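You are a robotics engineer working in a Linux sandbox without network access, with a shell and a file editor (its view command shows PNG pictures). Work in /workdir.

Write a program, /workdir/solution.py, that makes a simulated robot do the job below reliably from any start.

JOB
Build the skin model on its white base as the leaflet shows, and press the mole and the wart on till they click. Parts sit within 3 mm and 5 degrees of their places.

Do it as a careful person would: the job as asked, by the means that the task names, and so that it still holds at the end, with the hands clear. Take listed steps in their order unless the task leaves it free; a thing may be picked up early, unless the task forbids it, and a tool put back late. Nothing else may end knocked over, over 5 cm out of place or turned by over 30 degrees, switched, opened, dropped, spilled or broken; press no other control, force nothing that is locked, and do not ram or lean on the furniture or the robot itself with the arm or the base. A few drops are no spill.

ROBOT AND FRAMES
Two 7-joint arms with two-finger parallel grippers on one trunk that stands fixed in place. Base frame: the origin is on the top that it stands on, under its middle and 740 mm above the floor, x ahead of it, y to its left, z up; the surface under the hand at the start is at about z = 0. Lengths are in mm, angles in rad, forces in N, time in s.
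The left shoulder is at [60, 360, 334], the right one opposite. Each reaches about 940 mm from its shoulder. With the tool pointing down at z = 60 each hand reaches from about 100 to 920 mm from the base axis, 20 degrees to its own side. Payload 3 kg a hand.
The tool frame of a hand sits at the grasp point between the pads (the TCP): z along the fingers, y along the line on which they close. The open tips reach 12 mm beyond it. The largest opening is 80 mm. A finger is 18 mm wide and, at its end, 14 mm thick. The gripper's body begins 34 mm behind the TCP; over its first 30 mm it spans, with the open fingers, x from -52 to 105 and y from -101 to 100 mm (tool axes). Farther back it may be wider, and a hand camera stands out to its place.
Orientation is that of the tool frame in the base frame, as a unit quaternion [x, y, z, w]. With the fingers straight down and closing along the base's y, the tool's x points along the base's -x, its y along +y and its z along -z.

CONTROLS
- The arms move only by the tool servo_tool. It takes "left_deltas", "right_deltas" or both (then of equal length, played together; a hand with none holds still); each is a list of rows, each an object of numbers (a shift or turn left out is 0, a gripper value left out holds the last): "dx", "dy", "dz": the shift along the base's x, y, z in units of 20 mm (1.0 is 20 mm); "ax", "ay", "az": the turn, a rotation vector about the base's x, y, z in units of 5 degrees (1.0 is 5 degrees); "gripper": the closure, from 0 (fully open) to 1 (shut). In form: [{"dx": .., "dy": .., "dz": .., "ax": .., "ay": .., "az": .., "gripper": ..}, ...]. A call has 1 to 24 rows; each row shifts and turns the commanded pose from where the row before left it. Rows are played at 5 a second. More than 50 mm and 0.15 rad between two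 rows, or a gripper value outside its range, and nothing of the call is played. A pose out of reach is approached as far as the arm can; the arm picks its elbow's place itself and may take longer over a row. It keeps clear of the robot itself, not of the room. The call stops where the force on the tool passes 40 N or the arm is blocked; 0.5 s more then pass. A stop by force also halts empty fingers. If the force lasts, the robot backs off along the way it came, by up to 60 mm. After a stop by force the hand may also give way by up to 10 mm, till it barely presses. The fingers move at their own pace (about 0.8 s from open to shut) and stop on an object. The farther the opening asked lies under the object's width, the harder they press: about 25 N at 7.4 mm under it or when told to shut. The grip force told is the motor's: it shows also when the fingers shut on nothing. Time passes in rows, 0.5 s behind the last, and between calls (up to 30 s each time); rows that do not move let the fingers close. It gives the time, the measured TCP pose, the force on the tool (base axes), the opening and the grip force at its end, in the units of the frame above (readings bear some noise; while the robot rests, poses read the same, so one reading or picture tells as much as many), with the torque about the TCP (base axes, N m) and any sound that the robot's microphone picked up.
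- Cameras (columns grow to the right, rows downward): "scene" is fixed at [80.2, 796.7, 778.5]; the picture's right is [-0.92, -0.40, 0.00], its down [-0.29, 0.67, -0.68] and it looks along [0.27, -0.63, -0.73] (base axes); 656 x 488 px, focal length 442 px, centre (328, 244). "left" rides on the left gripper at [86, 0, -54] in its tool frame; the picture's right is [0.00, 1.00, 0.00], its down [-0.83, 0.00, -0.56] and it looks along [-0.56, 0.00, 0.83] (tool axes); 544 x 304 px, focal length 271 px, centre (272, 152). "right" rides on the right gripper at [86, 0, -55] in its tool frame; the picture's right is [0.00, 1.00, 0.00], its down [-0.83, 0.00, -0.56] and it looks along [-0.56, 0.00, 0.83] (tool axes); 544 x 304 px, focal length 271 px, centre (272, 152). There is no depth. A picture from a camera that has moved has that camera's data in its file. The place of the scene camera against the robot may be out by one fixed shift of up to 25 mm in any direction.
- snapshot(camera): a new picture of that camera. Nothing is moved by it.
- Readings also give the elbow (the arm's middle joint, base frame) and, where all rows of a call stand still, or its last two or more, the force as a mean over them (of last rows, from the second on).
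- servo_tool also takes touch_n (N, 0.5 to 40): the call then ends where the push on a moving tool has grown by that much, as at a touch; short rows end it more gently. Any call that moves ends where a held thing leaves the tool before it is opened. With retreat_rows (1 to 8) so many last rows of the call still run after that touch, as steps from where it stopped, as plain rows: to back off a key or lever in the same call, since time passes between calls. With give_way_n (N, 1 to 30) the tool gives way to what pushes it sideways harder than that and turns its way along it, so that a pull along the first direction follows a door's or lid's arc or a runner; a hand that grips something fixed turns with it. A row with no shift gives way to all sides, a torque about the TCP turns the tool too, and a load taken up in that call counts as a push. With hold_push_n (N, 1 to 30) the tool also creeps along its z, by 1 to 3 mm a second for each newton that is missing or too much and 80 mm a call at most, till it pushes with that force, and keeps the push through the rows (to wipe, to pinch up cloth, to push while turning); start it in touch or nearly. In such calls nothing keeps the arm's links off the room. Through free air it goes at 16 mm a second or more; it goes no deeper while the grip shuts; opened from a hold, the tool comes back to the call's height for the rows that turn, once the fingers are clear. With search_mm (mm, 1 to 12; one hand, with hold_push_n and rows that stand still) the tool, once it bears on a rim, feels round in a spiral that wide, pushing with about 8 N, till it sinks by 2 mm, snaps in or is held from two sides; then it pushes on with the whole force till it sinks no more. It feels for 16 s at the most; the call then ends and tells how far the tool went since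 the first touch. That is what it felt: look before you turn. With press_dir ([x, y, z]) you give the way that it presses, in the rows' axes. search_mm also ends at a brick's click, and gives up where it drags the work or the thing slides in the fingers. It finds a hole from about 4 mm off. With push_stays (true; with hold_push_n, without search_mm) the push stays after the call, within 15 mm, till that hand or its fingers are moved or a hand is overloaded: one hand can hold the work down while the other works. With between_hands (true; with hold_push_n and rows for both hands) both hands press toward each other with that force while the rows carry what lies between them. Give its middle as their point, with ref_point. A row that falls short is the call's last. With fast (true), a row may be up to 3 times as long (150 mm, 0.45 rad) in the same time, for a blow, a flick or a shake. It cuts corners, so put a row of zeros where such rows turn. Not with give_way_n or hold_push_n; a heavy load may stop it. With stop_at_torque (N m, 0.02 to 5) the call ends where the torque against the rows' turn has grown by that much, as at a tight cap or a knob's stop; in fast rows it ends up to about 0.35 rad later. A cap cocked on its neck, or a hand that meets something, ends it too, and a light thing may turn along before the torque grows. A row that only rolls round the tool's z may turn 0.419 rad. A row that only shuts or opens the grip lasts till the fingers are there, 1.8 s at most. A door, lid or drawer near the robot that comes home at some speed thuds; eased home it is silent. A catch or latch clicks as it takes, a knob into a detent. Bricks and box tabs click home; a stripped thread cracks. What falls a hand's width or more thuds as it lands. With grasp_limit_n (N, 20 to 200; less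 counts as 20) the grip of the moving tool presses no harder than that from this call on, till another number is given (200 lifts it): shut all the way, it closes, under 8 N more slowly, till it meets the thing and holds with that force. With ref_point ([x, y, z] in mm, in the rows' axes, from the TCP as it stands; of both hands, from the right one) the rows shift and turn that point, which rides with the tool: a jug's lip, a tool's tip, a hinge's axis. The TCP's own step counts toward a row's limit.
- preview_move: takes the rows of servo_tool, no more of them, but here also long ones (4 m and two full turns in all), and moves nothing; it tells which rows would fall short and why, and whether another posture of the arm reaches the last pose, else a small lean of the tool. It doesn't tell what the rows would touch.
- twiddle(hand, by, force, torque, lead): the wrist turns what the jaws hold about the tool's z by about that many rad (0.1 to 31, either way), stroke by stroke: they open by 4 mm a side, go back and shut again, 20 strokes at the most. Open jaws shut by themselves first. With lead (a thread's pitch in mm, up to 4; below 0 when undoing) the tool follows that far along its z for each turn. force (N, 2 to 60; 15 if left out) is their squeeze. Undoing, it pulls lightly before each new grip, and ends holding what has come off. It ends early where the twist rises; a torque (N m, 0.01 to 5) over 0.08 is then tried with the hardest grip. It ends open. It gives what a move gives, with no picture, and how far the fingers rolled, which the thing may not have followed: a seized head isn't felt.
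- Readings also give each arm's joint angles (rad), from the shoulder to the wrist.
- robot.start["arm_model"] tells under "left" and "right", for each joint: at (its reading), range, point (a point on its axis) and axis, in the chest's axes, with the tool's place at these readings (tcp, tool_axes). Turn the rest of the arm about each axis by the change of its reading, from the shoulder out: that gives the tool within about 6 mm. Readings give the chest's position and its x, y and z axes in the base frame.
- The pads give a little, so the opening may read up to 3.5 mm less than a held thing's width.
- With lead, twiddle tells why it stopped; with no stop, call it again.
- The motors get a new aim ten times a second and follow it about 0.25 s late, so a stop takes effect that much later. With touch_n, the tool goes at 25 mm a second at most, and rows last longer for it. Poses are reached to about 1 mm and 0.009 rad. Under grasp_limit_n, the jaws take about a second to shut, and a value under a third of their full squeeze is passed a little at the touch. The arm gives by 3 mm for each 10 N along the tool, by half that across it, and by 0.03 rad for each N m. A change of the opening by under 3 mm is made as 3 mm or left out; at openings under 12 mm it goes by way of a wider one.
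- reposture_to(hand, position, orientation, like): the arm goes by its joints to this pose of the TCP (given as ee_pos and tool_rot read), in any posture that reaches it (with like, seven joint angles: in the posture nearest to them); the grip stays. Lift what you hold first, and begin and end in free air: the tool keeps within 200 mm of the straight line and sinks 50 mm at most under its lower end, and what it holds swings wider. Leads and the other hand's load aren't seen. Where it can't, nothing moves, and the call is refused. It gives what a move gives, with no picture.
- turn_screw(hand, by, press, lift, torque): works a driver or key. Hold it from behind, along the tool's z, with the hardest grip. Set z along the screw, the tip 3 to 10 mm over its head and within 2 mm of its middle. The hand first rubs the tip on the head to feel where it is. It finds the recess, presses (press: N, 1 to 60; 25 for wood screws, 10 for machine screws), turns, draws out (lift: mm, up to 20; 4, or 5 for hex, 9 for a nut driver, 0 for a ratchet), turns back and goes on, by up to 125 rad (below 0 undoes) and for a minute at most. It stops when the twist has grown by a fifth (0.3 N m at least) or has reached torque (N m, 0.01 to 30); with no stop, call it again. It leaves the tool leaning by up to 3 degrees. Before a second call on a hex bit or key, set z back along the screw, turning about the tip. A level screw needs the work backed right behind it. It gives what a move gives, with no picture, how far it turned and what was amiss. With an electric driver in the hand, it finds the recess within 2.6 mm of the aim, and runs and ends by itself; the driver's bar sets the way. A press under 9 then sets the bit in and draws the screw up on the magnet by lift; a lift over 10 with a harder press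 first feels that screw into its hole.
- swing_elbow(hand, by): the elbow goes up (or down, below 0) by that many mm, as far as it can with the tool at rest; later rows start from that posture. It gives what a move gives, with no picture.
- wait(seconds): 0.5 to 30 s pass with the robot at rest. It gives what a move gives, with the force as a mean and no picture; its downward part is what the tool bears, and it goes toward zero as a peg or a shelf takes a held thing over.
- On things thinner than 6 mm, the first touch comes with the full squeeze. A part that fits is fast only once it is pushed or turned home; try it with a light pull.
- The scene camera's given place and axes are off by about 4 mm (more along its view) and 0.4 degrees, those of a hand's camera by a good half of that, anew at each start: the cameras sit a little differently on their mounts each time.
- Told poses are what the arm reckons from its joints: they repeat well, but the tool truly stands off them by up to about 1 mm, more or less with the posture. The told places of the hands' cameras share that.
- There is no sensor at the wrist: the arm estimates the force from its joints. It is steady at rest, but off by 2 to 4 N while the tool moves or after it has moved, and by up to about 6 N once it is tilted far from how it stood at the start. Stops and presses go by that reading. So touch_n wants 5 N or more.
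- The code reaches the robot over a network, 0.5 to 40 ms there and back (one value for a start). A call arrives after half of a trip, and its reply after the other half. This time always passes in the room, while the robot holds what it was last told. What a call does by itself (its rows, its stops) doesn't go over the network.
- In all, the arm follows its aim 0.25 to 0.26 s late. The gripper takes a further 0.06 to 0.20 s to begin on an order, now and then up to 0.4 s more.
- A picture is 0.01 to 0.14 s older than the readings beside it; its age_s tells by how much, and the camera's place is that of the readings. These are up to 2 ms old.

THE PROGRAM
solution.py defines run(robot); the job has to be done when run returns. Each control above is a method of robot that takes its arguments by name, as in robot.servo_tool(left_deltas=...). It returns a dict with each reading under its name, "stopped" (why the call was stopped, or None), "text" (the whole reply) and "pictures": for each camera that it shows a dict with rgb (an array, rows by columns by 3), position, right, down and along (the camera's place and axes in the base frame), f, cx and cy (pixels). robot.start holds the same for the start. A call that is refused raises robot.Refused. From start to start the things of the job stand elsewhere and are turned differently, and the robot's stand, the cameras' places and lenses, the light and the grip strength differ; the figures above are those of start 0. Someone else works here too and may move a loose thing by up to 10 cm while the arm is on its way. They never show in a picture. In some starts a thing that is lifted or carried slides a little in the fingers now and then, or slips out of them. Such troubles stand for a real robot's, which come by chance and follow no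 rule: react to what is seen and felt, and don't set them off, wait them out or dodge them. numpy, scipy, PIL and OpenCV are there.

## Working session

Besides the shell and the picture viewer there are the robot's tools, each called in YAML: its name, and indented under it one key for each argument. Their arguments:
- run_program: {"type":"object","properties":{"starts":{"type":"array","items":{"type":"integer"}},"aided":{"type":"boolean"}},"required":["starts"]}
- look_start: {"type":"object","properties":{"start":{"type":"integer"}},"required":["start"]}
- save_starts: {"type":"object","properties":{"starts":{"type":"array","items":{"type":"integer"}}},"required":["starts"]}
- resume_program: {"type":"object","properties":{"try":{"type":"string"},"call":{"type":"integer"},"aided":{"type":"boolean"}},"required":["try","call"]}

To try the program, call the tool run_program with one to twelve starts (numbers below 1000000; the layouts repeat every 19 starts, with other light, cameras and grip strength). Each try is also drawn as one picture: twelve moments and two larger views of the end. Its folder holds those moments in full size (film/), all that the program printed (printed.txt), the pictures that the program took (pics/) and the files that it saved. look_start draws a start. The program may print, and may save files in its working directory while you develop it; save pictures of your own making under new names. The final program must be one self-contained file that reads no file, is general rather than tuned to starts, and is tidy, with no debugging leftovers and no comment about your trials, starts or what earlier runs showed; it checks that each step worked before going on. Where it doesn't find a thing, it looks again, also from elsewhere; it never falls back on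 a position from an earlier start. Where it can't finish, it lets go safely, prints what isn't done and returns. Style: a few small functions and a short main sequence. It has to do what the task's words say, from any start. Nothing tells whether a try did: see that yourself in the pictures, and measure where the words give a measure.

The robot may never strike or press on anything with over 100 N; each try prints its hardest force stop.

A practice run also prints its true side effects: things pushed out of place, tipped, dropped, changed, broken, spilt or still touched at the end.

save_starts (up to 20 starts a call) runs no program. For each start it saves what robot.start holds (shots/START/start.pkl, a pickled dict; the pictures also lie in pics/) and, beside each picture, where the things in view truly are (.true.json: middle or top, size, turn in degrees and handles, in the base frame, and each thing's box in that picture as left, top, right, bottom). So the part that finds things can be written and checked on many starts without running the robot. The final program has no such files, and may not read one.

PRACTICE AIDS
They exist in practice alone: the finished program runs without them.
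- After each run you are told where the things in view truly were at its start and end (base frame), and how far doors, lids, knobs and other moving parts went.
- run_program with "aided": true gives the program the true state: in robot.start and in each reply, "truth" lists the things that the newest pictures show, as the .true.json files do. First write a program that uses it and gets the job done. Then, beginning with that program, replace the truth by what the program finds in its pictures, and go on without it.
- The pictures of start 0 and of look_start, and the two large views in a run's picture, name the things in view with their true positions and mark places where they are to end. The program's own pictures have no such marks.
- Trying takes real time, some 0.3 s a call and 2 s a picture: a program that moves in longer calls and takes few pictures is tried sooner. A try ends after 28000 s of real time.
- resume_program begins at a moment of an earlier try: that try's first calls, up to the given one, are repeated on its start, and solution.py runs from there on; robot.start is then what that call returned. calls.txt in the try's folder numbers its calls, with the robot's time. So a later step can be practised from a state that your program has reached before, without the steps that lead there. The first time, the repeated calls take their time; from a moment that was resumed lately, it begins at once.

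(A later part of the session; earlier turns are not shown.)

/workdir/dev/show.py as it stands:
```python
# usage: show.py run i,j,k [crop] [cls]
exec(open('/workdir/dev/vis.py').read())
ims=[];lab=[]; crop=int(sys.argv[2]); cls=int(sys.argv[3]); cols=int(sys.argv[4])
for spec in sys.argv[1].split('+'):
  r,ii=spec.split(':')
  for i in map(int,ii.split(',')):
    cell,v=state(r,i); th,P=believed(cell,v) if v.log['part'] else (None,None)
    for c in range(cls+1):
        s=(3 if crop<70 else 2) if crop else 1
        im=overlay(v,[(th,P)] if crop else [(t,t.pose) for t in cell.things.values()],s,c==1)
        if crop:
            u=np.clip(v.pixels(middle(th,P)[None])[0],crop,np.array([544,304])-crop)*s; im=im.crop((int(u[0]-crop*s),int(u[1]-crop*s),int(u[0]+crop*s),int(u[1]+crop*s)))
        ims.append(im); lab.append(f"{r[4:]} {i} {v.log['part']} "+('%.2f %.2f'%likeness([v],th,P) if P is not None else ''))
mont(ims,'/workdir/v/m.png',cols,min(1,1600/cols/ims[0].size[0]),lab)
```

run_program:
  starts: [3,8,10,11]
  aided: true

```text
start 3: the program ran to its end; ended at 887 s after 630 calls; force stops 0; side effects: none; picture: runs/018_start3/film.png
truly, at the start (base frame, mm): fat layer middle [243.0, 261.0, 15.0], turned 1.0 degrees; dermis layer middle [480.0, -462.0, 22.0], turned -33.0 degrees; outer skin layer middle [420.0, 257.0, 7.0], turned -83.0 degrees; hair follicle middle [409.0, -281.0, 17.0], turned 113.0 degrees; hair follicle middle [385.0, 553.0, 17.0], turned 145.0 degrees; sweat gland middle [365.0, 370.0, 17.0], turned -13.0 degrees; model artery middle [482.0, -221.0, 20.0], turned -92.0 degrees; model vein middle [481.0, -266.0, 20.0], turned -92.0 degrees; model hair middle [485.0, -319.0, 56.0], turned -32.0 degrees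; model hair middle [483.0, -363.0, 56.0], turned -32.0 degrees; model mole middle [354.0, 234.0, 8.0], turned -73.0 degrees; model wart middle [423.0, -86.0, 8.0], turned 145.0 degrees; leaflet middle [657.0, -11.0, 133.0], turned -92.0 degrees; model parts rest middle [480.0, -287.0, 16.0], turned -92.0 degrees; model wipes tub middle [749.0, -550.0, 70.0], turned -102.0 degrees; skin model base middle [276.0, 50.0, 58.0], turned -90.0 degrees
truly, at the end (base frame, mm): fat layer middle [284.0, 50.0, 33.0], turned -90.0 degrees; dermis layer middle [284.0, 50.0, 70.0], turned -90.0 degrees; outer skin layer middle [284.0, 51.0, 99.0], turned -90.0 degrees; hair follicle middle [271.0, 91.0, 75.0], turned -90.0 degrees; sweat gland middle [270.0, 51.0, 75.0], turned -90.0 degrees; model artery middle [286.0, 70.0, 48.0], turned -90.0 degrees; model vein middle [284.0, 30.0, 48.0], turned 90.0 degrees; model hair middle [273.0, 3.0, 114.0], turned -89.0 degrees; model hair middle [273.0, 83.0, 114.0], turned -88.0 degrees; model mole middle [294.0, 118.0, 115.0], turned -87.0 degrees; model wart middle [294.0, -18.0, 115.0], turned -125.0 degrees; skin model base middle [276.0, 50.0, 58.0], turned -90.0 degrees; leaflet middle [657.0, -11.0, 133.0], turned -92.0 degrees; model parts rest middle [479.0, -287.0, 16.0], turned -92.0 degrees
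Stopped, as the wart is not to be found. Not done: wart.

start 8: the program ran to its end; ended at 1088 s after 713 calls; force stops 0; side effects: none; picture: runs/018_start8/film.png
truly, at the start (base frame, mm): fat layer middle [265.0, 156.0, 15.0], turned -49.0 degrees; dermis layer middle [462.0, -95.0, 22.0], turned 78.0 degrees; outer skin layer middle [463.0, 88.0, 7.0], turned -161.0 degrees; hair follicle middle [446.0, -305.0, 17.0], turned 98.0 degrees; hair follicle middle [512.0, 267.0, 17.0], turned 132.0 degrees; model artery middle [407.0, -376.0, 20.0], turned -116.0 degrees; model vein middle [388.0, -416.0, 20.0], turned -116.0 degrees; model hair middle [370.0, -466.0, 56.0], turned -56.0 degrees; model hair middle [351.0, -506.0, 56.0], turned -56.0 degrees; model wart middle [482.0, -382.0, 8.0], turned 169.0 degrees; leaflet middle [673.0, -1.0, 133.0], turned -88.0 degrees; model parts rest middle [378.0, -435.0, 16.0], turned -116.0 degrees; skin model base middle [276.0, -50.0, 58.0], turned -90.0 degrees
truly, at the end (base frame, mm): fat layer middle [284.0, -49.0, 33.0], turned -90.0 degrees; dermis layer middle [284.0, -50.0, 70.0], turned -90.0 degrees; outer skin layer middle [284.0, -50.0, 99.0], turned 90.0 degrees; model mole middle [223.0, 435.0, 11.0], turned -107.0 degrees; model wart middle [482.0, -382.0, 8.0], turned 169.0 degrees
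Once more, as the left arm stopped: stopped (left hand): the held thing left the tool; the commanded pose is now the measured one.
Once more, as the left arm stopped: stopped in row 5 (left hand): the held thing left the tool; the commanded pose is now the measured one.
Once more, as the mole has moved.
Once more, as the mole has moved.
Once more, as the mole has moved.
Once more, as the mole has moved.
Once more, as the mole has moved.
Once more, as the mole has moved.
Once more, as the mole has moved.
Once more, as the mole has moved.
Stopped, as the mole could not be put in its place. Not done: mole, wart.

start 10: the program ran to its end; ended at 608 s after 402 calls; force stops 0; side effects: none; picture: runs/018_start10/film.png
truly, at the start (base frame, mm): fat layer middle [284.0, 212.0, 15.0], turned 154.0 degrees; dermis layer middle [290.0, -243.0, 22.0], turned -180.0 degrees; outer skin layer middle [433.0, 167.0, 7.0], turned 81.0 degrees; hair follicle middle [296.0, 87.0, 17.0], turned -151.0 degrees; hair follicle middle [441.0, 293.0, 17.0], turned 133.0 degrees; sweat gland middle [359.0, -85.0, 17.0], turned -110.0 degrees; model artery middle [264.0, -333.0, 20.0], turned -64.0 degrees; model vein middle [284.0, -373.0, 20.0], turned -64.0 degrees; model hair middle [313.0, -418.0, 56.0], turned -4.0 degrees; model hair middle [333.0, -458.0, 56.0], turned -4.0 degrees; model mole middle [484.0, 397.0, 8.0], turned -159.0 degrees; leaflet middle [624.0, -128.0, 133.0], turned -101.0 degrees; model parts rest middle [293.0, -392.0, 16.0], turned -64.0 degrees; skin model base middle [226.0, -50.0, 58.0], turned -90.0 degrees
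truly, at the end (base frame, mm): fat layer middle [234.0, -49.0, 33.0], turned -90.0 degrees; dermis layer middle [290.0, -243.0, 22.0], turned -180.0 degrees; outer skin layer middle [433.0, 167.0, 7.0], turned 81.0 degrees; hair follicle middle [296.0, 87.0, 17.0], turned -151.0 degrees; hair follicle middle [441.0, 293.0, 17.0], turned 133.0 degrees; sweat gland middle [359.0, -85.0, 17.0], turned -110.0 degrees; model artery middle [264.0, -331.0, 20.0], turned -64.0 degrees; model vein middle [284.0, -372.0, 20.0], turned -63.0 degrees; model mole middle [484.0, 397.0, 8.0], turned -159.0 degrees; model parts rest middle [293.0, -390.0, 16.0], turned -64.0 degrees; skin model base middle [226.0, -50.0, 58.0], turned -90.0 degrees; leaflet middle [624.0, -128.0, 133.0], turned -101.0 degrees
Once more, as the right arm stopped: stopped (right hand): the held thing left the tool; the commanded pose is now the measured one.
Once more, as the right arm stopped: stopped in row 1 (right hand): the held thing left the tool; the commanded pose is now the measured one.
Once more, as the fingers missed the artery.
Once more, as the fingers missed the artery.
Once more, as the fingers missed the artery.
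Once more, as the fingers missed the artery.
Once more, as the fingers missed the artery.
Once more, as the fingers missed the artery.
Once more, as the fingers missed the artery.
Once more, as the fingers missed the artery.
Once more, as the fingers missed the artery.
Stopped, as the artery could not be put in its place. Not done: artery, vein, dermis, left follicle, gland, right follicle, skin, left hair, right hair, mole, wart.

start 11: the program ran to its end; ended at 472 s after 315 calls; force stops 0; side effects: none; picture: runs/018_start11/film.png
truly, at the start (base frame, mm): fat layer middle [264.0, 336.0, 15.0], turned 52.0 degrees; dermis layer middle [274.0, -172.0, 22.0], turned 14.0 degrees; outer skin layer middle [385.0, 312.0, 7.0], turned 92.0 degrees; hair follicle middle [383.0, -32.0, 17.0], turned 155.0 degrees; hair follicle middle [245.0, 205.0, 17.0], turned -10.0 degrees; sweat gland middle [393.0, 59.0, 17.0], turned -70.0 degrees; model artery middle [301.0, -301.0, 20.0], turned -53.0 degrees; model vein middle [328.0, -337.0, 20.0], turned -53.0 degrees; model hair middle [365.0, -376.0, 56.0], turned 7.0 degrees; model hair middle [391.0, -411.0, 56.0], turned 7.0 degrees; model mole middle [280.0, 461.0, 8.0], turned -5.0 degrees; model wart middle [176.0, -325.0, 8.0], turned 43.0 degrees; leaflet middle [576.0, 45.0, 133.0], turned -86.0 degrees; model wipes tub middle [749.0, -550.0, 70.0], turned -102.0 degrees; model parts rest middle [341.0, -354.0, 16.0], turned -53.0 degrees
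truly, at the end (base frame, mm): fat layer middle [264.0, 336.0, 15.0], turned 52.0 degrees; dermis layer middle [274.0, -172.0, 22.0], turned 14.0 degrees; outer skin layer middle [385.0, 312.0, 7.0], turned 92.0 degrees; hair follicle middle [245.0, 205.0, 17.0], turned -10.0 degrees; sweat gland middle [393.0, 59.0, 17.0], turned -70.0 degrees; model artery middle [301.0, -301.0, 20.0], turned -53.0 degrees; model vein middle [328.0, -337.0, 20.0], turned -53.0 degrees; model hair middle [365.0, -376.0, 56.0], turned 7.0 degrees; model hair middle [391.0, -411.0, 56.0], turned 7.0 degrees; model mole middle [280.0, 461.0, 8.0], turned -5.0 degrees; model wart middle [176.0, -325.0, 8.0], turned 43.0 degrees; skin model base middle [276.0, 50.0, 58.0], turned -90.0 degrees; leaflet middle [576.0, 45.0, 133.0], turned -86.0 degrees
Once more, as the right arm falls short.
Once more, as the right arm falls short.
Once more, as the right arm falls short.
Once more, as the right arm stopped: stopped in row 2 (right hand): the arm was blocked (forearm on the other arm); the commanded pose is now the measured one.
Once more, as the right arm falls short.
Once more, as the right arm falls short.
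Once more, as the right arm falls short.
Once more, as the right arm falls short.
Once more, as the right arm falls short.
Stopped, as the fat could not be put in its place. Not done: fat, artery, vein, dermis, left follicle, gland, right follicle, skin, left hair, right hair, mole, wart.
```

```bash
cd /workdir && sed -n '/DONE right follicle/,$p' runs/018_start3/dbg.txt | cut -c1-170; echo; sed -n '/gauge right/,$p' runs/018_start11/dbg.txt | cut -c1-250 | head -30
```

```text
 502 #84 c344 DONE right follicle
 508 #86 c348 inspect skin True 0.85 [420.7 256.4   0. ] err [ 0.7 -0.6  0.   0.1] tilt 0/0
 508 #86 c348 choose skin left 3.6 [ 0.  0. 20.] [ 0.  0. -1.] 
 517 #87 c351   confirm err [ 0.1 -1.   0.   0.1] tilt 0/0
 518 #88 c353   confirm err [ 0.1 -0.6  0.   0.1] tilt 0/0
 522 #89 c357   confirm err [ 0.3 -1.7  0.   0.1] tilt 0/0
 531 #91 c365   hold err [-0.1  0.2 -0.2  0.2] tilt 0/1 gap 49.5 slid [ 0.4 -0.   0.6] [0.  0.4 0. ]
 540 #91 c369   lower True -0.6 [-1.2  1.9  3.8]
 550 #93 c376 inspect skin True 0.70 [283.8  49.   92.2] err [-0.2  0.   0.2  0.3] tilt 0/0 off goal [ 0.1 -0.9  0.2] [-0.1 -0.   0.2]
 550 #93 c376 DONE skin
 563 #95 c384 inspect left hair True 0.72 [ 477.4 -359.4    8. ] err [-0.6  0.1  0.1 -0.6] tilt 2/1
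 563 #95 c384 choose left hair right 3.8 [ 4.  0. 77.] [ 0.  0. -1.] 
 568 #96 c387   confirm err [ 1.1 -1.1  0.1 -0.6] tilt 2/1
 569 #97 c389   confirm err [-0.4 -0.1  0.1 -0.9] tilt 2/1
 576 #98 c395   confirm err [-1.3  0.4  0.1 -1.1] tilt 2/1
 589 #100 c404   hold err [-1.   0.4  0.8 -2. ] tilt 3/1 gap 5.3 slid [-0.7  0.3 -0.7] [ 0.  -0.5  0. ]
 598 #100 c408   lower True 1.2 [-1.8 -1.   8.2]
 609 #102 c415 inspect left hair True 0.73 [273.1  88.2  64.9] err [ 0.1 -0.5 -1.2 -1.6] tilt 3/0 off goal [ 1.  -1.4 -0.2] [ 0.2 -0.   0.2]
 609 #102 c415 DONE left hair
 616 #104 c420 inspect right hair True 0.85 [ 479.7 -315.9    7.8] err [-0.3 -0.2 -0.1 -0.7] tilt 2/1
 616 #104 c420 choose right hair right 2.5 [ 4.  0. 77.] [ 0.  0. -1.] 
 622 #105 c423   confirm err [ 0.1 -0.9 -0.1 -0.9] tilt 2/1
 624 #106 c425   confirm err [-0.8 -0.5 -0.1 -1. ] tilt 2/1
 631 #107 c431   confirm err [-1.6  0.3 -0.1 -1.4] tilt 2/1
 643 #109 c439   hold err [-1.  -0.8  0.3 -1.7] tilt 2/0 gap 5.3 slid [-0.   0.1 -0.1] [ 0. -0. -0.]
 652 #109 c443   lower True 0.8 [-0.3 -1.3  6. ]
 662 #111 c450 inspect right hair True 0.72 [272.3   8.9  64.7] err [-0.7 -0.4 -1.3 -0.9] tilt 3/0 off goal [-0.  -0.7 -0.3] [-0.3 -0.1 -0. ]
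 662 #111 c450 DONE right hair
 669 #113 c455 inspect mole True 0.85 [354.7 234.1   0. ] err [0.7 0.1 0.  0. ] tilt 0/0
 669 #113 c455 choose mole right 2.6 [ 0.  0. 20.] [ 0.  0. -1.] 
 675 #114 c458   confirm err [-0.6  0.7  0.   0. ] tilt 0/0
 677 #115 c460   confirm err [-1.2  0.2  0.   0. ] tilt 0/0
 681 #116 c464   confirm err [-1.5  1.1  0.   0. ] tilt 0/0
 689 #118 c471   hold err [ 0.4  0.4 -0.9  0. ] tilt 0/0 gap 20.7 slid [ 0.1 -0.5  1.2] [-0.   0.1  0. ]
 696 #118 c476   lower True 2.0 [2.6 1.2 2.7]
 709 #118 c488 heard snap
 710 #118 c489   press True [ 1.6 -0.5  5.9] grip 40.1
 719 #120 c496 inspect mole True 0.62 [293.4 117.1 107.1] err [-0.6 -0.9  0.1  0. ] tilt 0/0 off goal [-0.5 -0.6  0. ] [-0.  0.  0.]
 719 #120 c496 DONE mole
 724 #122 c500 inspect wart True 0.86 [422.7 -86.3   0. ] err [-0.3 -0.3  0.   0. ] tilt 0/0
 724 #122 c500 choose wart right 2.9 [ 0.  0. 20.] [ 0.  0. -1.] 
 731 #123 c503   confirm err [1.5 2.9 0.  0. ] tilt 0/0
 732 #124 c505   confirm err [-0.2 -0.1  0.   0. ] tilt 0/0
 736 #125 c509   confirm err [0.2 0.6 0.  0. ] tilt 0/0
 745 #127 c516   hold err [ 0.3 -0.4  0.   0. ] tilt 1/0 gap 19.9 slid [0.  0.1 0.1] [0. 0. 0.]
 751 #127 c520   lower True 1.9 [-0.3  0.5  1.5]
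 765 #127 c532 heard snap
 766 #127 c533   press True [-1.2 -0.3  4.7] grip 40.6
 775 #129 c540 inspect wart False 0.61 [294.3 -18.  107. ] err [ 0.3 -0.   0.   0. ] tilt 0/0 off goal [0.  0.3 0. ] [-0.  -0.  -0.1]
 787 #134 c550 inspect wart False 0.60 [293.7 -19.  107.1] err [-0.3 -1.   0.1  0. ] tilt 0/0 off goal [-0.6 -0.6  0.1] [-0. -0.  0.]
 801 #139 c561 inspect wart False 0.55 [294.1 -18.1 107.1] err [ 0.1 -0.1  0.1  0. ] tilt 0/0 off goal [-0.2  0.3  0.1] [-0.  -0.  -0.1]
 842 #151 c594 inspect wart False 0.56 [291.8 -22.4 114. ] err [-2.2 -4.4  7.   0. ] tilt 0/0 off goal [-2.4 -4.   7. ] [ 0.  -0.  -0.2]
 887 #163 c630 inspect wart False 0.49 [294.1 -18.1 107.1] err [ 0.1 -0.1  0.1  0. ] tilt 0/0 off goal [-0.2  0.2  0.1] [-0.  -0.  -0.1]
 887 #163 c630 TROUBLE in locate the wart is not to be found
 887 #163 c630 end cpu 64

 159 #31 c102 gauge right err [-0.1 -0.3 -0.1  0.2] tilt 0/0 mount [-1.2  1.2  0.4] [-0.1 -0.1 -0. ]
 199 #31 c110 refused reposture_to it found no way there; nothing moved
 205 #32 c117 refused reposture_to it found no way there; nothing moved
 211 #33 c123 inspect fat True 0.86 [263.8 335.9   0. ] err [-0.2 -0.1  0.  -0. ] tilt 0/0
 211 #33 c123 choose fat right 6.1 [20.  0. 26.] [-0.2  0.  -1. ] 
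 217 #33 c125 refused reposture_to it found no way there; nothing moved
 224 #33 c130 TROUBLE in pick the right arm falls short
 228 #33 c132 refused reposture_to it found no way there; nothing moved
 235 #34 c139 refused reposture_to it found no way there; nothing moved
 241 #35 c145 inspect fat True 0.86 [263.6 335.9   0. ] err [-0.4 -0.1  0.  -0.1] tilt 0/0
 241 #35 c145 choose fat right 6.2 [20.  0. 26.] [-0.2  0.  -1. ] 
 252 #35 c150 refused reposture_to it found no way there; nothing moved
 258 #35 c155 TROUBLE in pick the right arm falls short
 264 #35 c158 refused reposture_to it found no way there; nothing moved
 269 #36 c164 refused reposture_to it found no way there; nothing moved
 278 #36 c170 refused reposture_to it found no way there; nothing moved
 282 #36 c175 TROUBLE in inspect the right arm falls short
 282 #36 c175 TROUBLE in locate the right arm falls short
 285 #36 c177 refused reposture_to it found no way there; nothing moved
 293 #37 c185 refused reposture_to it found no way there; nothing moved
 300 #38 c191 inspect fat True 0.86 [263.6 335.7   0. ] err [-0.4 -0.3  0.  -0. ] tilt 0/0
 300 #38 c191 choose fat right 5.9 [20.  0. 26.] [-0.2  0.  -1. ] 
 307 #38 c194 refused reposture_to it found no way there; nothing moved
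 313 #38 c199 stop go stopped in row 2 (right hand): the arm was blocked (forearm on the other arm); the commanded pose is now the m [(array([285.9, 309.3, 143.3]), array([-0.2, -0.5,  0.5]))]
 313 #38 c199 TROUBLE in pick the right arm stopped: stopped in row 2 (right hand): the arm was blocked (forearm on the other arm); the commanded pose is now the measured one
 316 #38 c201 refused reposture_to it found no way there; nothing moved
 322 #39 c207 refused reposture_to it found no way there; nothing moved
 332 #40 c213 inspect fat True 0.86 [263.8 335.9   0. ] err [-0.2 -0.1  0.  -0.1] tilt 0/0
 332 #40 c213 choose fat right 6.1 [20.  0. 26.] [-0.2  0.  -1. ] 
 340 #40 c215 refused reposture_to it found no way there; nothing moved
```

View /workdir/runs/018_start3/film.png

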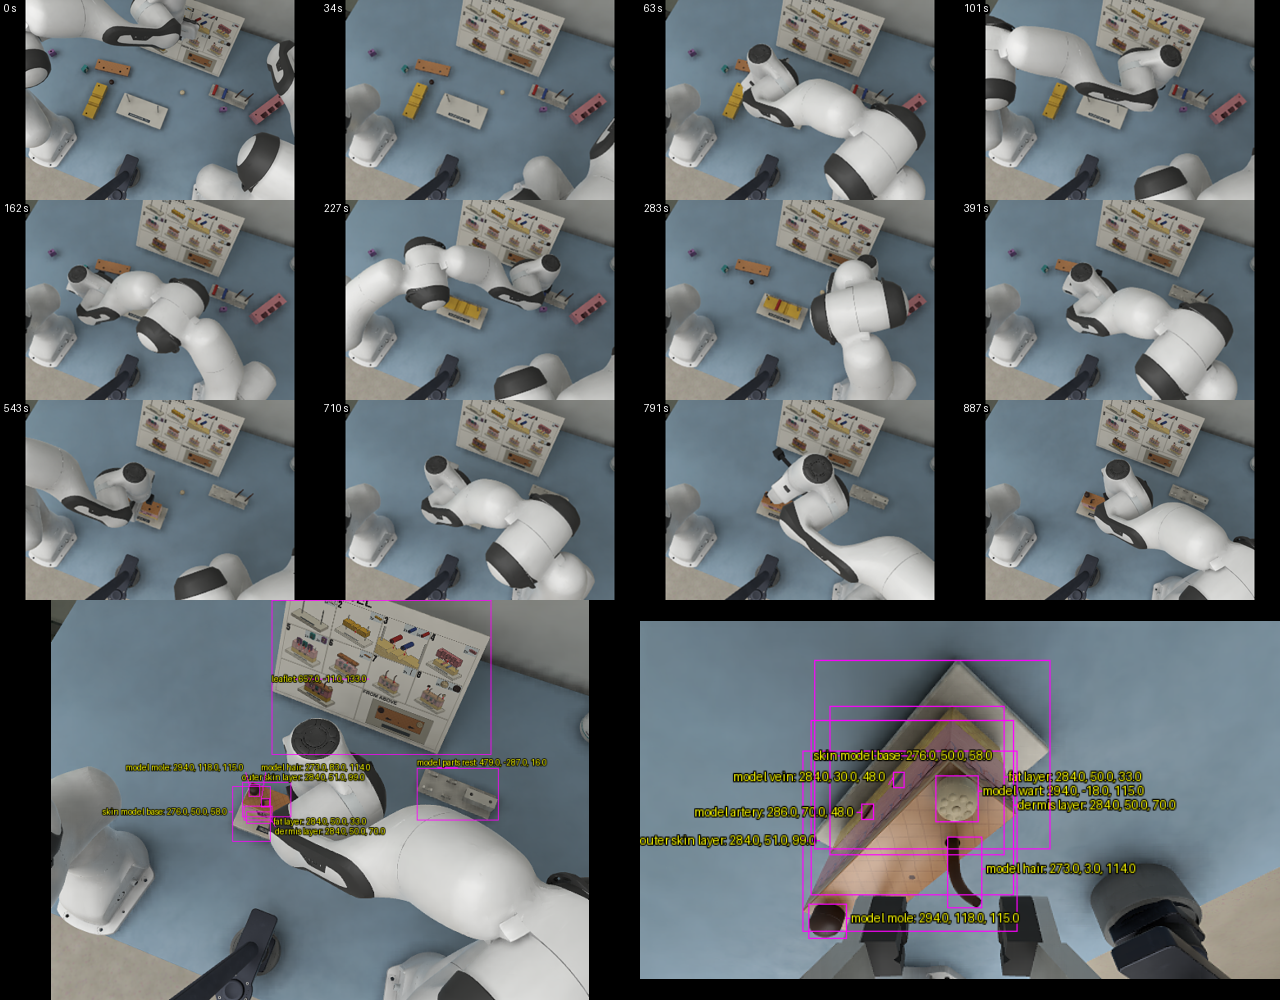

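```bash
cd /workdir && export OMP_NUM_THREADS=1 && python dev/show.py 018_start3:119,120,128,129,133,134 45 1 4; sed -n '/DONE right follicle/,$p' runs/018_start8/dbg.txt | cut -c1-200 | head -90;  sed -n '/DONE fat/,$p' runs/018_start10/dbg.txt | cut -c1-200 | head -40
```

```text
 515 #84 c347 DONE right follicle
 520 #86 c351 inspect skin True 0.81 [462.3  87.3   0. ] err [-0.7 -0.7  0.  -0.5] tilt 0/0
 520 #86 c351 choose skin left 3.1 [ 0.  0. 20.] [ 0.  0. -1.] 
 527 #87 c354   confirm err [-1.1 -0.4  0.  -0.5] tilt 0/0
 529 #88 c356   confirm err [-1.7 -0.6  0.  -0.5] tilt 0/0
 533 #89 c360   confirm err [-1.1 -0.4  0.  -0.6] tilt 0/0
 541 #90 c365 stop put stopped (left hand): the held thing left the tool; the commanded pose is now the measured one [(array([320. , -34.1, 182.6]), array([ 0. , -1. ,  1.2]))]
 541 #90 c365 TROUBLE in put the left arm stopped: stopped (left hand): the held thing left the tool; the commanded pose is now the measured one
 545 #90 c367 TROUBLE in check_hold the skin is not in the fingers
 545 #90 c367 TROUBLE in put the skin is not in the fingers
 564 #95 c379 inspect skin True 0.87 [412.1 -47.1   0. ] err [  0.1  -0.1   0.  179.8] tilt 180/0
 564 #95 c379 choose skin left 5.2 [-20.    0.   17.5] [ 0.  0. -1.] 
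 575 #96 c382   confirm err [ -0.3   0.1   0.  179.7] tilt 180/0
 576 #97 c384   confirm err [ -0.7   4.3   0.  179.7] tilt 180/0
 582 #98 c390   confirm err [ -1.1   5.    0.  179.4] tilt 180/0
 594 #100 c398   hold err [ -0.6  -3.8  -0.1 178.9] tilt 180/0 gap 49.4 slid [0.1 0.1 0.6] [0.  0.1 0. ]
 604 #100 c404   lower True -0.9 [-0.3 -5.1  3.5]
 613 #102 c411 inspect skin True 0.79 [283.8 -49.5  92.5] err [ -0.2  -0.4   0.5 179.7] tilt 180/0 off goal [0.1 0.5 0.3] [-0.1  0.  -0.1]
 613 #102 c411 DONE skin
 623 #104 c418 inspect left hair True 0.53 [ 346.9 -500.8    8.3] err [-0.5 -0.1  0.3  0.4] tilt 2/0
 623 #104 c418 choose left hair right 5.0 [ 4.  0. 77.] [-0.2  0.  -1. ] 
 629 #105 c421   confirm err [-0.3  0.1  0.3 -0.4] tilt 2/0
 630 #106 c423   confirm err [-0.7  0.5  0.3 -0.5] tilt 2/0
 636 #107 c427   confirm err [-0.9  1.2  0.3 -1. ] tilt 2/0
 648 #109 c436   hold err [-0.   0.8  0.2  0.4] tilt 1/0 gap 5.3 slid [-0.4 -0.2 -0.3] [ 0.  -0.2  0. ]
 659 #109 c441   lower True 1.3 [0.9 1.6 7. ]
 669 #111 c448 inspect left hair True 0.71 [272.1 -12.2  66. ] err [ 0.2 -0.2  0.1  0.6] tilt 2/1 off goal [-0. -2.  1.] [-0.7  0.1  0.3]
 669 #111 c448 DONE left hair
 676 #113 c453 inspect right hair True 0.70 [ 365.8 -461.2    8. ] err [-0.6 -0.5 -0.  -0.2] tilt 2/0
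 676 #113 c453 choose right hair right 5.0 [ 4.  0. 77.] [ 0.  0. -1.] 
 683 #114 c456   confirm err [ 0.9 -1.7 -0.  -0.3] tilt 2/0
 685 #115 c458   confirm err [-0.8  0.5 -0.  -1. ] tilt 2/0
 691 #116 c463   confirm err [-1.4  1.2 -0.  -1.4] tilt 2/0
 703 #118 c471   hold err [ 0.4  0.8 -0.1  0.3] tilt 1/0 gap 5.2 slid [ 0.  -0.1  0. ] [-0.  0.  0.]
 714 #118 c475   lower True 0.6 [-0.6 -1.1  9. ]
 724 #120 c482 inspect right hair True 0.66 [273.  -91.7  65.4] err [ 0.   0.  -0.6  0.3] tilt 2/0 off goal [ 0.6 -1.4  0.4] [-0.3 -0.1  0.1]
 724 #120 c482 DONE right hair
 736 #122 c491 inspect mole True 0.87 [391.5 419.5   0. ] err [-0.5 -0.5  0.   0. ] tilt 0/0
 736 #122 c491 choose mole left 3.7 [ 0.  0. 20.] [ 0.  0. -1.] 
 743 #123 c495   confirm err [0.3 0.  0.  0. ] tilt 0/0
 745 #124 c497   confirm err [0.  0.6 0.  0. ] tilt 0/0
 751 #125 c503   confirm err [-0.4  2.3  0.   0. ] tilt 0/0
 755 #126 c507 stop leave stopped in row 5 (left hand): the held thing left the tool; the commanded pose is now the measured one [(array([390.7, 420.6,  99.2]), array([ 0.6, -0.2,  1.7]))]
 755 #126 c507 TROUBLE in pick the left arm stopped: stopped in row 5 (left hand): the held thing left the tool; the commanded pose is now the measured one
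 774 #131 c521 inspect mole True 0.68 [216.2 432.3   0. ] err [-6.8 -2.7 -3.   0. ] tilt 87/0
 774 #131 c521 choose mole right 6.5 [ 0.  0. 20.] [-0.4  0.2 -0.9] 
 792 #131 c528 refused reposture_to it found no way there; nothing moved
 799 #132 c534 TROUBLE in confirm the mole has moved
 799 #132 c534 TROUBLE in pick the mole has moved
 806 #132 c537 refused reposture_to it found no way there; nothing moved
 816 #133 c545 refused reposture_to it found no way there; nothing moved
 821 #134 c551 inspect mole True 0.66 [216.4 439.    0. ] err [-6.6  4.  -3.   0. ] tilt 87/0
 821 #134 c551 choose mole right 6.2 [ 0.  0. 20.] [-0.5  0.3 -0.8] 
 825 #134 c552 refused reposture_to it found no way there; nothing moved
 834 #135 c560 TROUBLE in confirm the mole has moved
 834 #135 c560 TROUBLE in pick the mole has moved
 848 #137 c570 inspect mole True 0.76 [215.6 432.9   0. ] err [-7.4 -2.1 -3.   0. ] tilt 87/0
 848 #137 c570 choose mole right 6.5 [ 0.  0. 20.] [-0.5  0.3 -0.8] 
 865 #138 c578 TROUBLE in confirm the mole has moved
 865 #138 c578 TROUBLE in pick the mole has moved
 869 #138 c580 refused reposture_to it found no way there; nothing moved
 876 #139 c586 inspect mole False 0.66 [216.5 441.7   0. ] err [-6.5  6.7 -3.   0. ] tilt 87/0
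 876 #139 c586 refused reposture_to it found no way there; nothing moved
 882 #139 c592 refused reposture_to it found no way there; nothing moved
 890 #140 c600 refused reposture_to it found no way there; nothing moved
 910 #144 c617 inspect mole True 0.71 [215.4 432.8   0. ] err [-7.6 -2.2 -3.   0. ] tilt 87/0
 910 #144 c617 choose mole right 6.5 [ 0.  0. 20.] [-0.5  0.3 -0.8] 
 929 #145 c626 TROUBLE in confirm the mole has moved
 929 #145 c626 TROUBLE in pick the mole has moved
 945 #147 c637 inspect mole True 0.71 [216.1 433.2   0. ] err [-6.9 -1.8 -3.   0. ] tilt 87/0
 945 #147 c637 choose mole right 6.5 [ 0.  0. 20.] [-0.5  0.3 -0.8] 
 965 #148 c646 TROUBLE in confirm the mole has moved
 965 #148 c646 TROUBLE in pick the mole has moved
 981 #150 c657 inspect mole True 0.63 [215.7 433.5   0. ] err [-7.3 -1.5 -3.   0. ] tilt 87/0
 981 #150 c657 choose mole right 6.5 [ 0.  0. 20.] [-0.5  0.3 -0.8] 
1001 #151 c667 TROUBLE in confirm the mole has moved
1001 #151 c667 TROUBLE in pick the mole has moved
1021 #153 c680 inspect mole True 0.59 [216.1 432.4   0. ] err [-6.9 -2.6 -3.   0. ] tilt 87/0
1021 #153 c680 choose mole right 6.5 [ 0.  0. 20.] [-0.5  0.3 -0.8] 
1040 #154 c689 TROUBLE in confirm the mole has moved
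1040 #154 c689 TROUBLE in pick the mole has moved
1066 #156 c704 inspect mole True 0.76 [216.2 432.8   0. ] err [-6.8 -2.2 -3.   0. ] tilt 87/0
1066 #156 c704 choose mole right 6.5 [ 0.  0. 20.] [-0.5  0.3 -0.8] 
1088 #157 c713 TROUBLE in confirm the mole has moved
1088 #157 c713 TROUBLE in pick the mole has moved
1088 #157 c713 end cpu 96
 339 #58 c199 DONE fat
 359 #60 c211 inspect artery True 0.62 [ 263.9 -332.8   20.3] err [-0.1  0.2  0.3  0.5] tilt 9/0
 359 #60 c211 choose artery left 10.9 [ 0. 19.  8.] [-0.  -0.4 -0.9] RELAY [450. -50.   6.]
 367 #61 c216   confirm err [-0.1  0.6  0.3  0.6] tilt 9/0
 369 #62 c218   confirm err [-0.1  0.8  0.3  0.6] tilt 9/0
 373 #63 c222   confirm err [0.3 1.4 0.3 0.8] tilt 9/0
 380 #63 c226 TROUBLE in pick the fingers missed the artery
 387 #65 c232 inspect artery True 0.71 [ 264.1 -332.5   19.6] err [ 0.1 -0.5 -0.4  1.1] tilt 9/0
 387 #65 c232 choose artery left 10.6 [ -0. -19.   8.] [ 0.   0.4 -0.9] RELAY [450.   0.   6.]
 395 #66 c236   confirm err [ 0.1 -0.4 -0.4  1.1] tilt 9/0
 396 #67 c238   confirm err [ 0.4 -0.1 -0.4  1.2] tilt 9/0
 402 #68 c244   confirm err [-0.3  0.3 -0.4  0.7] tilt 9/0
 408 #68 c248 TROUBLE in pick the fingers missed the artery
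 416 #70 c256 inspect artery True 0.72 [ 264.6 -332.7   19.1] err [ 0.6 -0.7 -0.9  0.7] tilt 9/0
 416 #70 c256 choose artery left 10.8 [ -0. -19.   8.] [ 0.   0.4 -0.9] RELAY [450.   0.   6.]
 424 #71 c260   confirm err [ 0.4 -0.8 -0.9  0.7] tilt 9/0
 426 #72 c262   confirm err [ 0.6 -0.2 -0.9  0.9] tilt 9/0
 431 #73 c268   confirm err [ 0.2  0.3 -0.9  0.8] tilt 9/0
 437 #73 c272 TROUBLE in pick the fingers missed the artery
 445 #75 c278 inspect artery True 0.73 [ 264.7 -332.5   19.2] err [ 0.7 -0.5 -0.8  0.9] tilt 9/0
 445 #75 c278 choose artery left 11.0 [ -0. -19.   8.] [ 0.   0.4 -0.9] RELAY [450.   0.   6.]
 453 #76 c282   confirm err [ 0.2 -0.6 -0.8  0.9] tilt 9/0
 455 #77 c284   confirm err [ 0.5 -0.2 -0.8  1. ] tilt 9/0
 459 #78 c288   confirm err [ 0.3  0.6 -0.8  1. ] tilt 9/0
 465 #78 c292 TROUBLE in pick the fingers missed the artery
 473 #80 c300 inspect artery True 0.70 [ 264.3 -332.6   19.2] err [ 0.3 -0.6 -0.8  1.1] tilt 9/0
 473 #80 c300 choose artery left 11.0 [ -0. -19.   8.] [ 0.   0.4 -0.9] RELAY [450.   0.   6.]
 481 #81 c304   confirm err [ 0.3 -0.6 -0.8  1.1] tilt 9/0
 483 #82 c306   confirm err [ 0.6 -0.1 -0.8  1.3] tilt 9/0
 487 #83 c310   confirm err [ 0.6  0.3 -0.8  1.1] tilt 9/0
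 493 #83 c314 TROUBLE in pick the fingers missed the artery
 500 #85 c320 inspect artery True 0.70 [ 264.2 -332.2   18.9] err [ 0.2 -0.2 -1.1  1. ] tilt 9/1
 500 #85 c320 choose artery left 10.9 [ -0. -19.   8.] [ 0.   0.4 -0.9] RELAY [450.   0.   6.]
 509 #86 c324   confirm err [ 0.  -0.2 -1.1  1. ] tilt 9/1
 510 #87 c326   confirm err [ 0.6  0.1 -1.1  1. ] tilt 9/1
 515 #88 c330   confirm err [ 0.5  0.8 -1.1  1. ] tilt 9/1
 521 #88 c334 TROUBLE in pick the fingers missed the artery
 528 #90 c341 inspect artery True 0.69 [ 264.2 -331.9   19.4] err [ 0.2  0.1 -0.6  0.5] tilt 9/0
 528 #90 c341 choose artery left 10.8 [ 0. 19.  8.] [-0.  -0.4 -0.9] RELAY [450.   0.   6.]
 536 #91 c345   confirm err [-0.   0.1 -0.6  0.5] tilt 9/0
```

View /workdir/v/m.png

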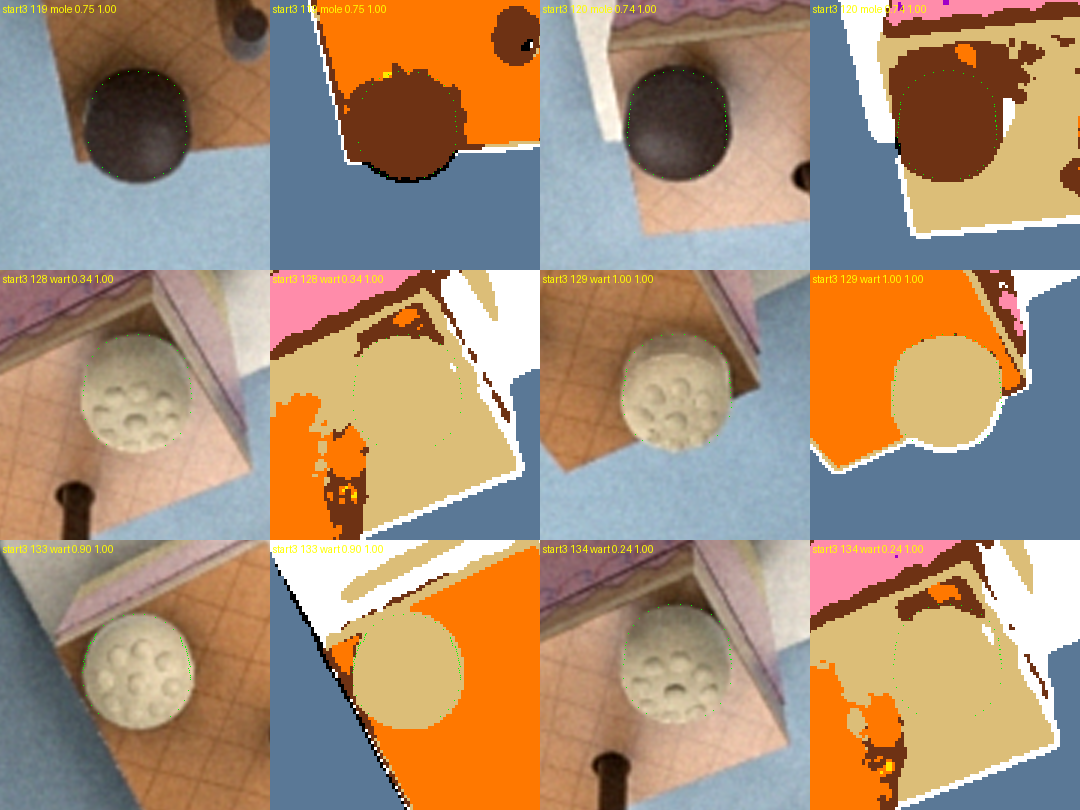

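```bash
cd /workdir && export OMP_NUM_THREADS=1 && sed -n '120,132p' runs/018_start11/calls.txt | cut -c1-330; sed -n '224,228p' runs/018_start10/calls.txt | cut -c1-300; python dev/show.py 018_start10:59,60,61,62,63 100 0 3; sed -n '/gauge right/,/DONE fat/p' runs/018_start10/dbg.txt | cut -c1-200
```

```text
120 210.6 s servo_tool
121 210.7 s snapshot
122 213.8 s servo_tool
123 217.3 s reposture_to
124 218.9 s servo_tool
125 220.7 s servo_tool
126 222.4 s servo_tool
127 223.7 s servo_tool
128 225.4 s reposture_to
129 228.0 s reposture_to
130 229.0 s servo_tool
131 229.9 s servo_tool
132 231.5 s servo_tool
224 375.3 s servo_tool
225 377.2 s servo_tool
226 379.5 s servo_tool
227 381.1 s reposture_to
228 382.1 s reposture_to
 159 #31 c100 gauge right err [ 0.2 -0.3  0.  -0.1] tilt 0/0 mount [-0.9  3.6  2.5] [-0.1 -0.3  0. ]
 198 #33 c112 inspect fat True 0.85 [284.3 211.6   0. ] err [ 0.3 -0.4  0.  -0.3] tilt 0/0
 198 #33 c112 choose fat right 3.6 [ 8.  0. 26.] [ 0.  0. -1.] 
 207 #34 c115   confirm err [ 0.3 -0.3  0.  -0.3] tilt 0/0
 209 #35 c117   confirm err [ 0.6 -0.4  0.  -0.4] tilt 0/0
 213 #36 c121   confirm err [ 1.4 -0.3  0.  -0.3] tilt 0/0
 220 #37 c126 stop put stopped (right hand): the held thing left the tool; the commanded pose is now the measured one [(array([278. , 191.5, 127.7]), array([-1.6, -1.3,  0.3]))]
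 220 #37 c126 TROUBLE in put the right arm stopped: stopped (right hand): the held thing left the tool; the commanded pose is now the measured one
 222 #37 c128 TROUBLE in check_hold the fat is not in the fingers
 222 #37 c128 TROUBLE in put the fat is not in the fingers
 248 #42 c141 inspect fat True 0.85 [279.3 178.8   0. ] err [ 0.3 -0.2  0.  -0.4] tilt 0/0
 248 #42 c141 choose fat right 3.4 [ 0.  0. 26.] [ 0.  0. -1.] 
 255 #43 c144   confirm err [ 0.6 -0.1  0.  -0.5] tilt 0/0
 257 #44 c146   confirm err [ 0.6 -0.4  0.  -0.4] tilt 0/0
 262 #45 c151   confirm err [ 0.8 -1.1  0.  -0.6] tilt 0/0
 265 #46 c155 stop leave stopped in row 1 (right hand): the held thing left the tool; the commanded pose is now the measured one [(array([279.5, 179. ,  56.3]), array([-0.9, -1.3, -1.1]))]
 265 #46 c155 TROUBLE in pick the right arm stopped: stopped in row 1 (right hand): the held thing left the tool; the commanded pose is now the measured one
 268 #46 c157 TROUBLE in check_hold the fat is not in the fingers
 268 #46 c157 TROUBLE in put the fat is not in the fingers
 288 #51 c169 inspect fat True 0.85 [275.3 176.1   0. ] err [ 0.3 -0.9  0.  -0.1] tilt 0/0
 288 #51 c169 choose fat right 3.8 [-8.  0. 26.] [ 0.  0. -1.] 
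 295 #52 c172   confirm err [-0.  -0.5  0.  -0.1] tilt 0/0
 296 #53 c174   confirm err [-0.6 -0.2  0.  -0.1] tilt 0/0
 301 #54 c178   confirm err [-1.2 -0.1  0.  -0.4] tilt 0/0
 312 #56 c186   hold err [-0.  -1.  -0.  -0.2] tilt 0/0 gap 49.9 slid [ 0.2 -0.1  0.1] [0. 0. 0.]
 326 #56 c191   lower True 0.0 [-0.7  1.   1.7]
 339 #58 c199 inspect fat True 0.84 [234.8 -49.7  18.4] err [ 0.8 -0.7  0.4  0.2] tilt 0/0 off goal [0.7 0.6 0.4] [-0.1 -0.   0.2]
 339 #58 c199 DONE fat
```

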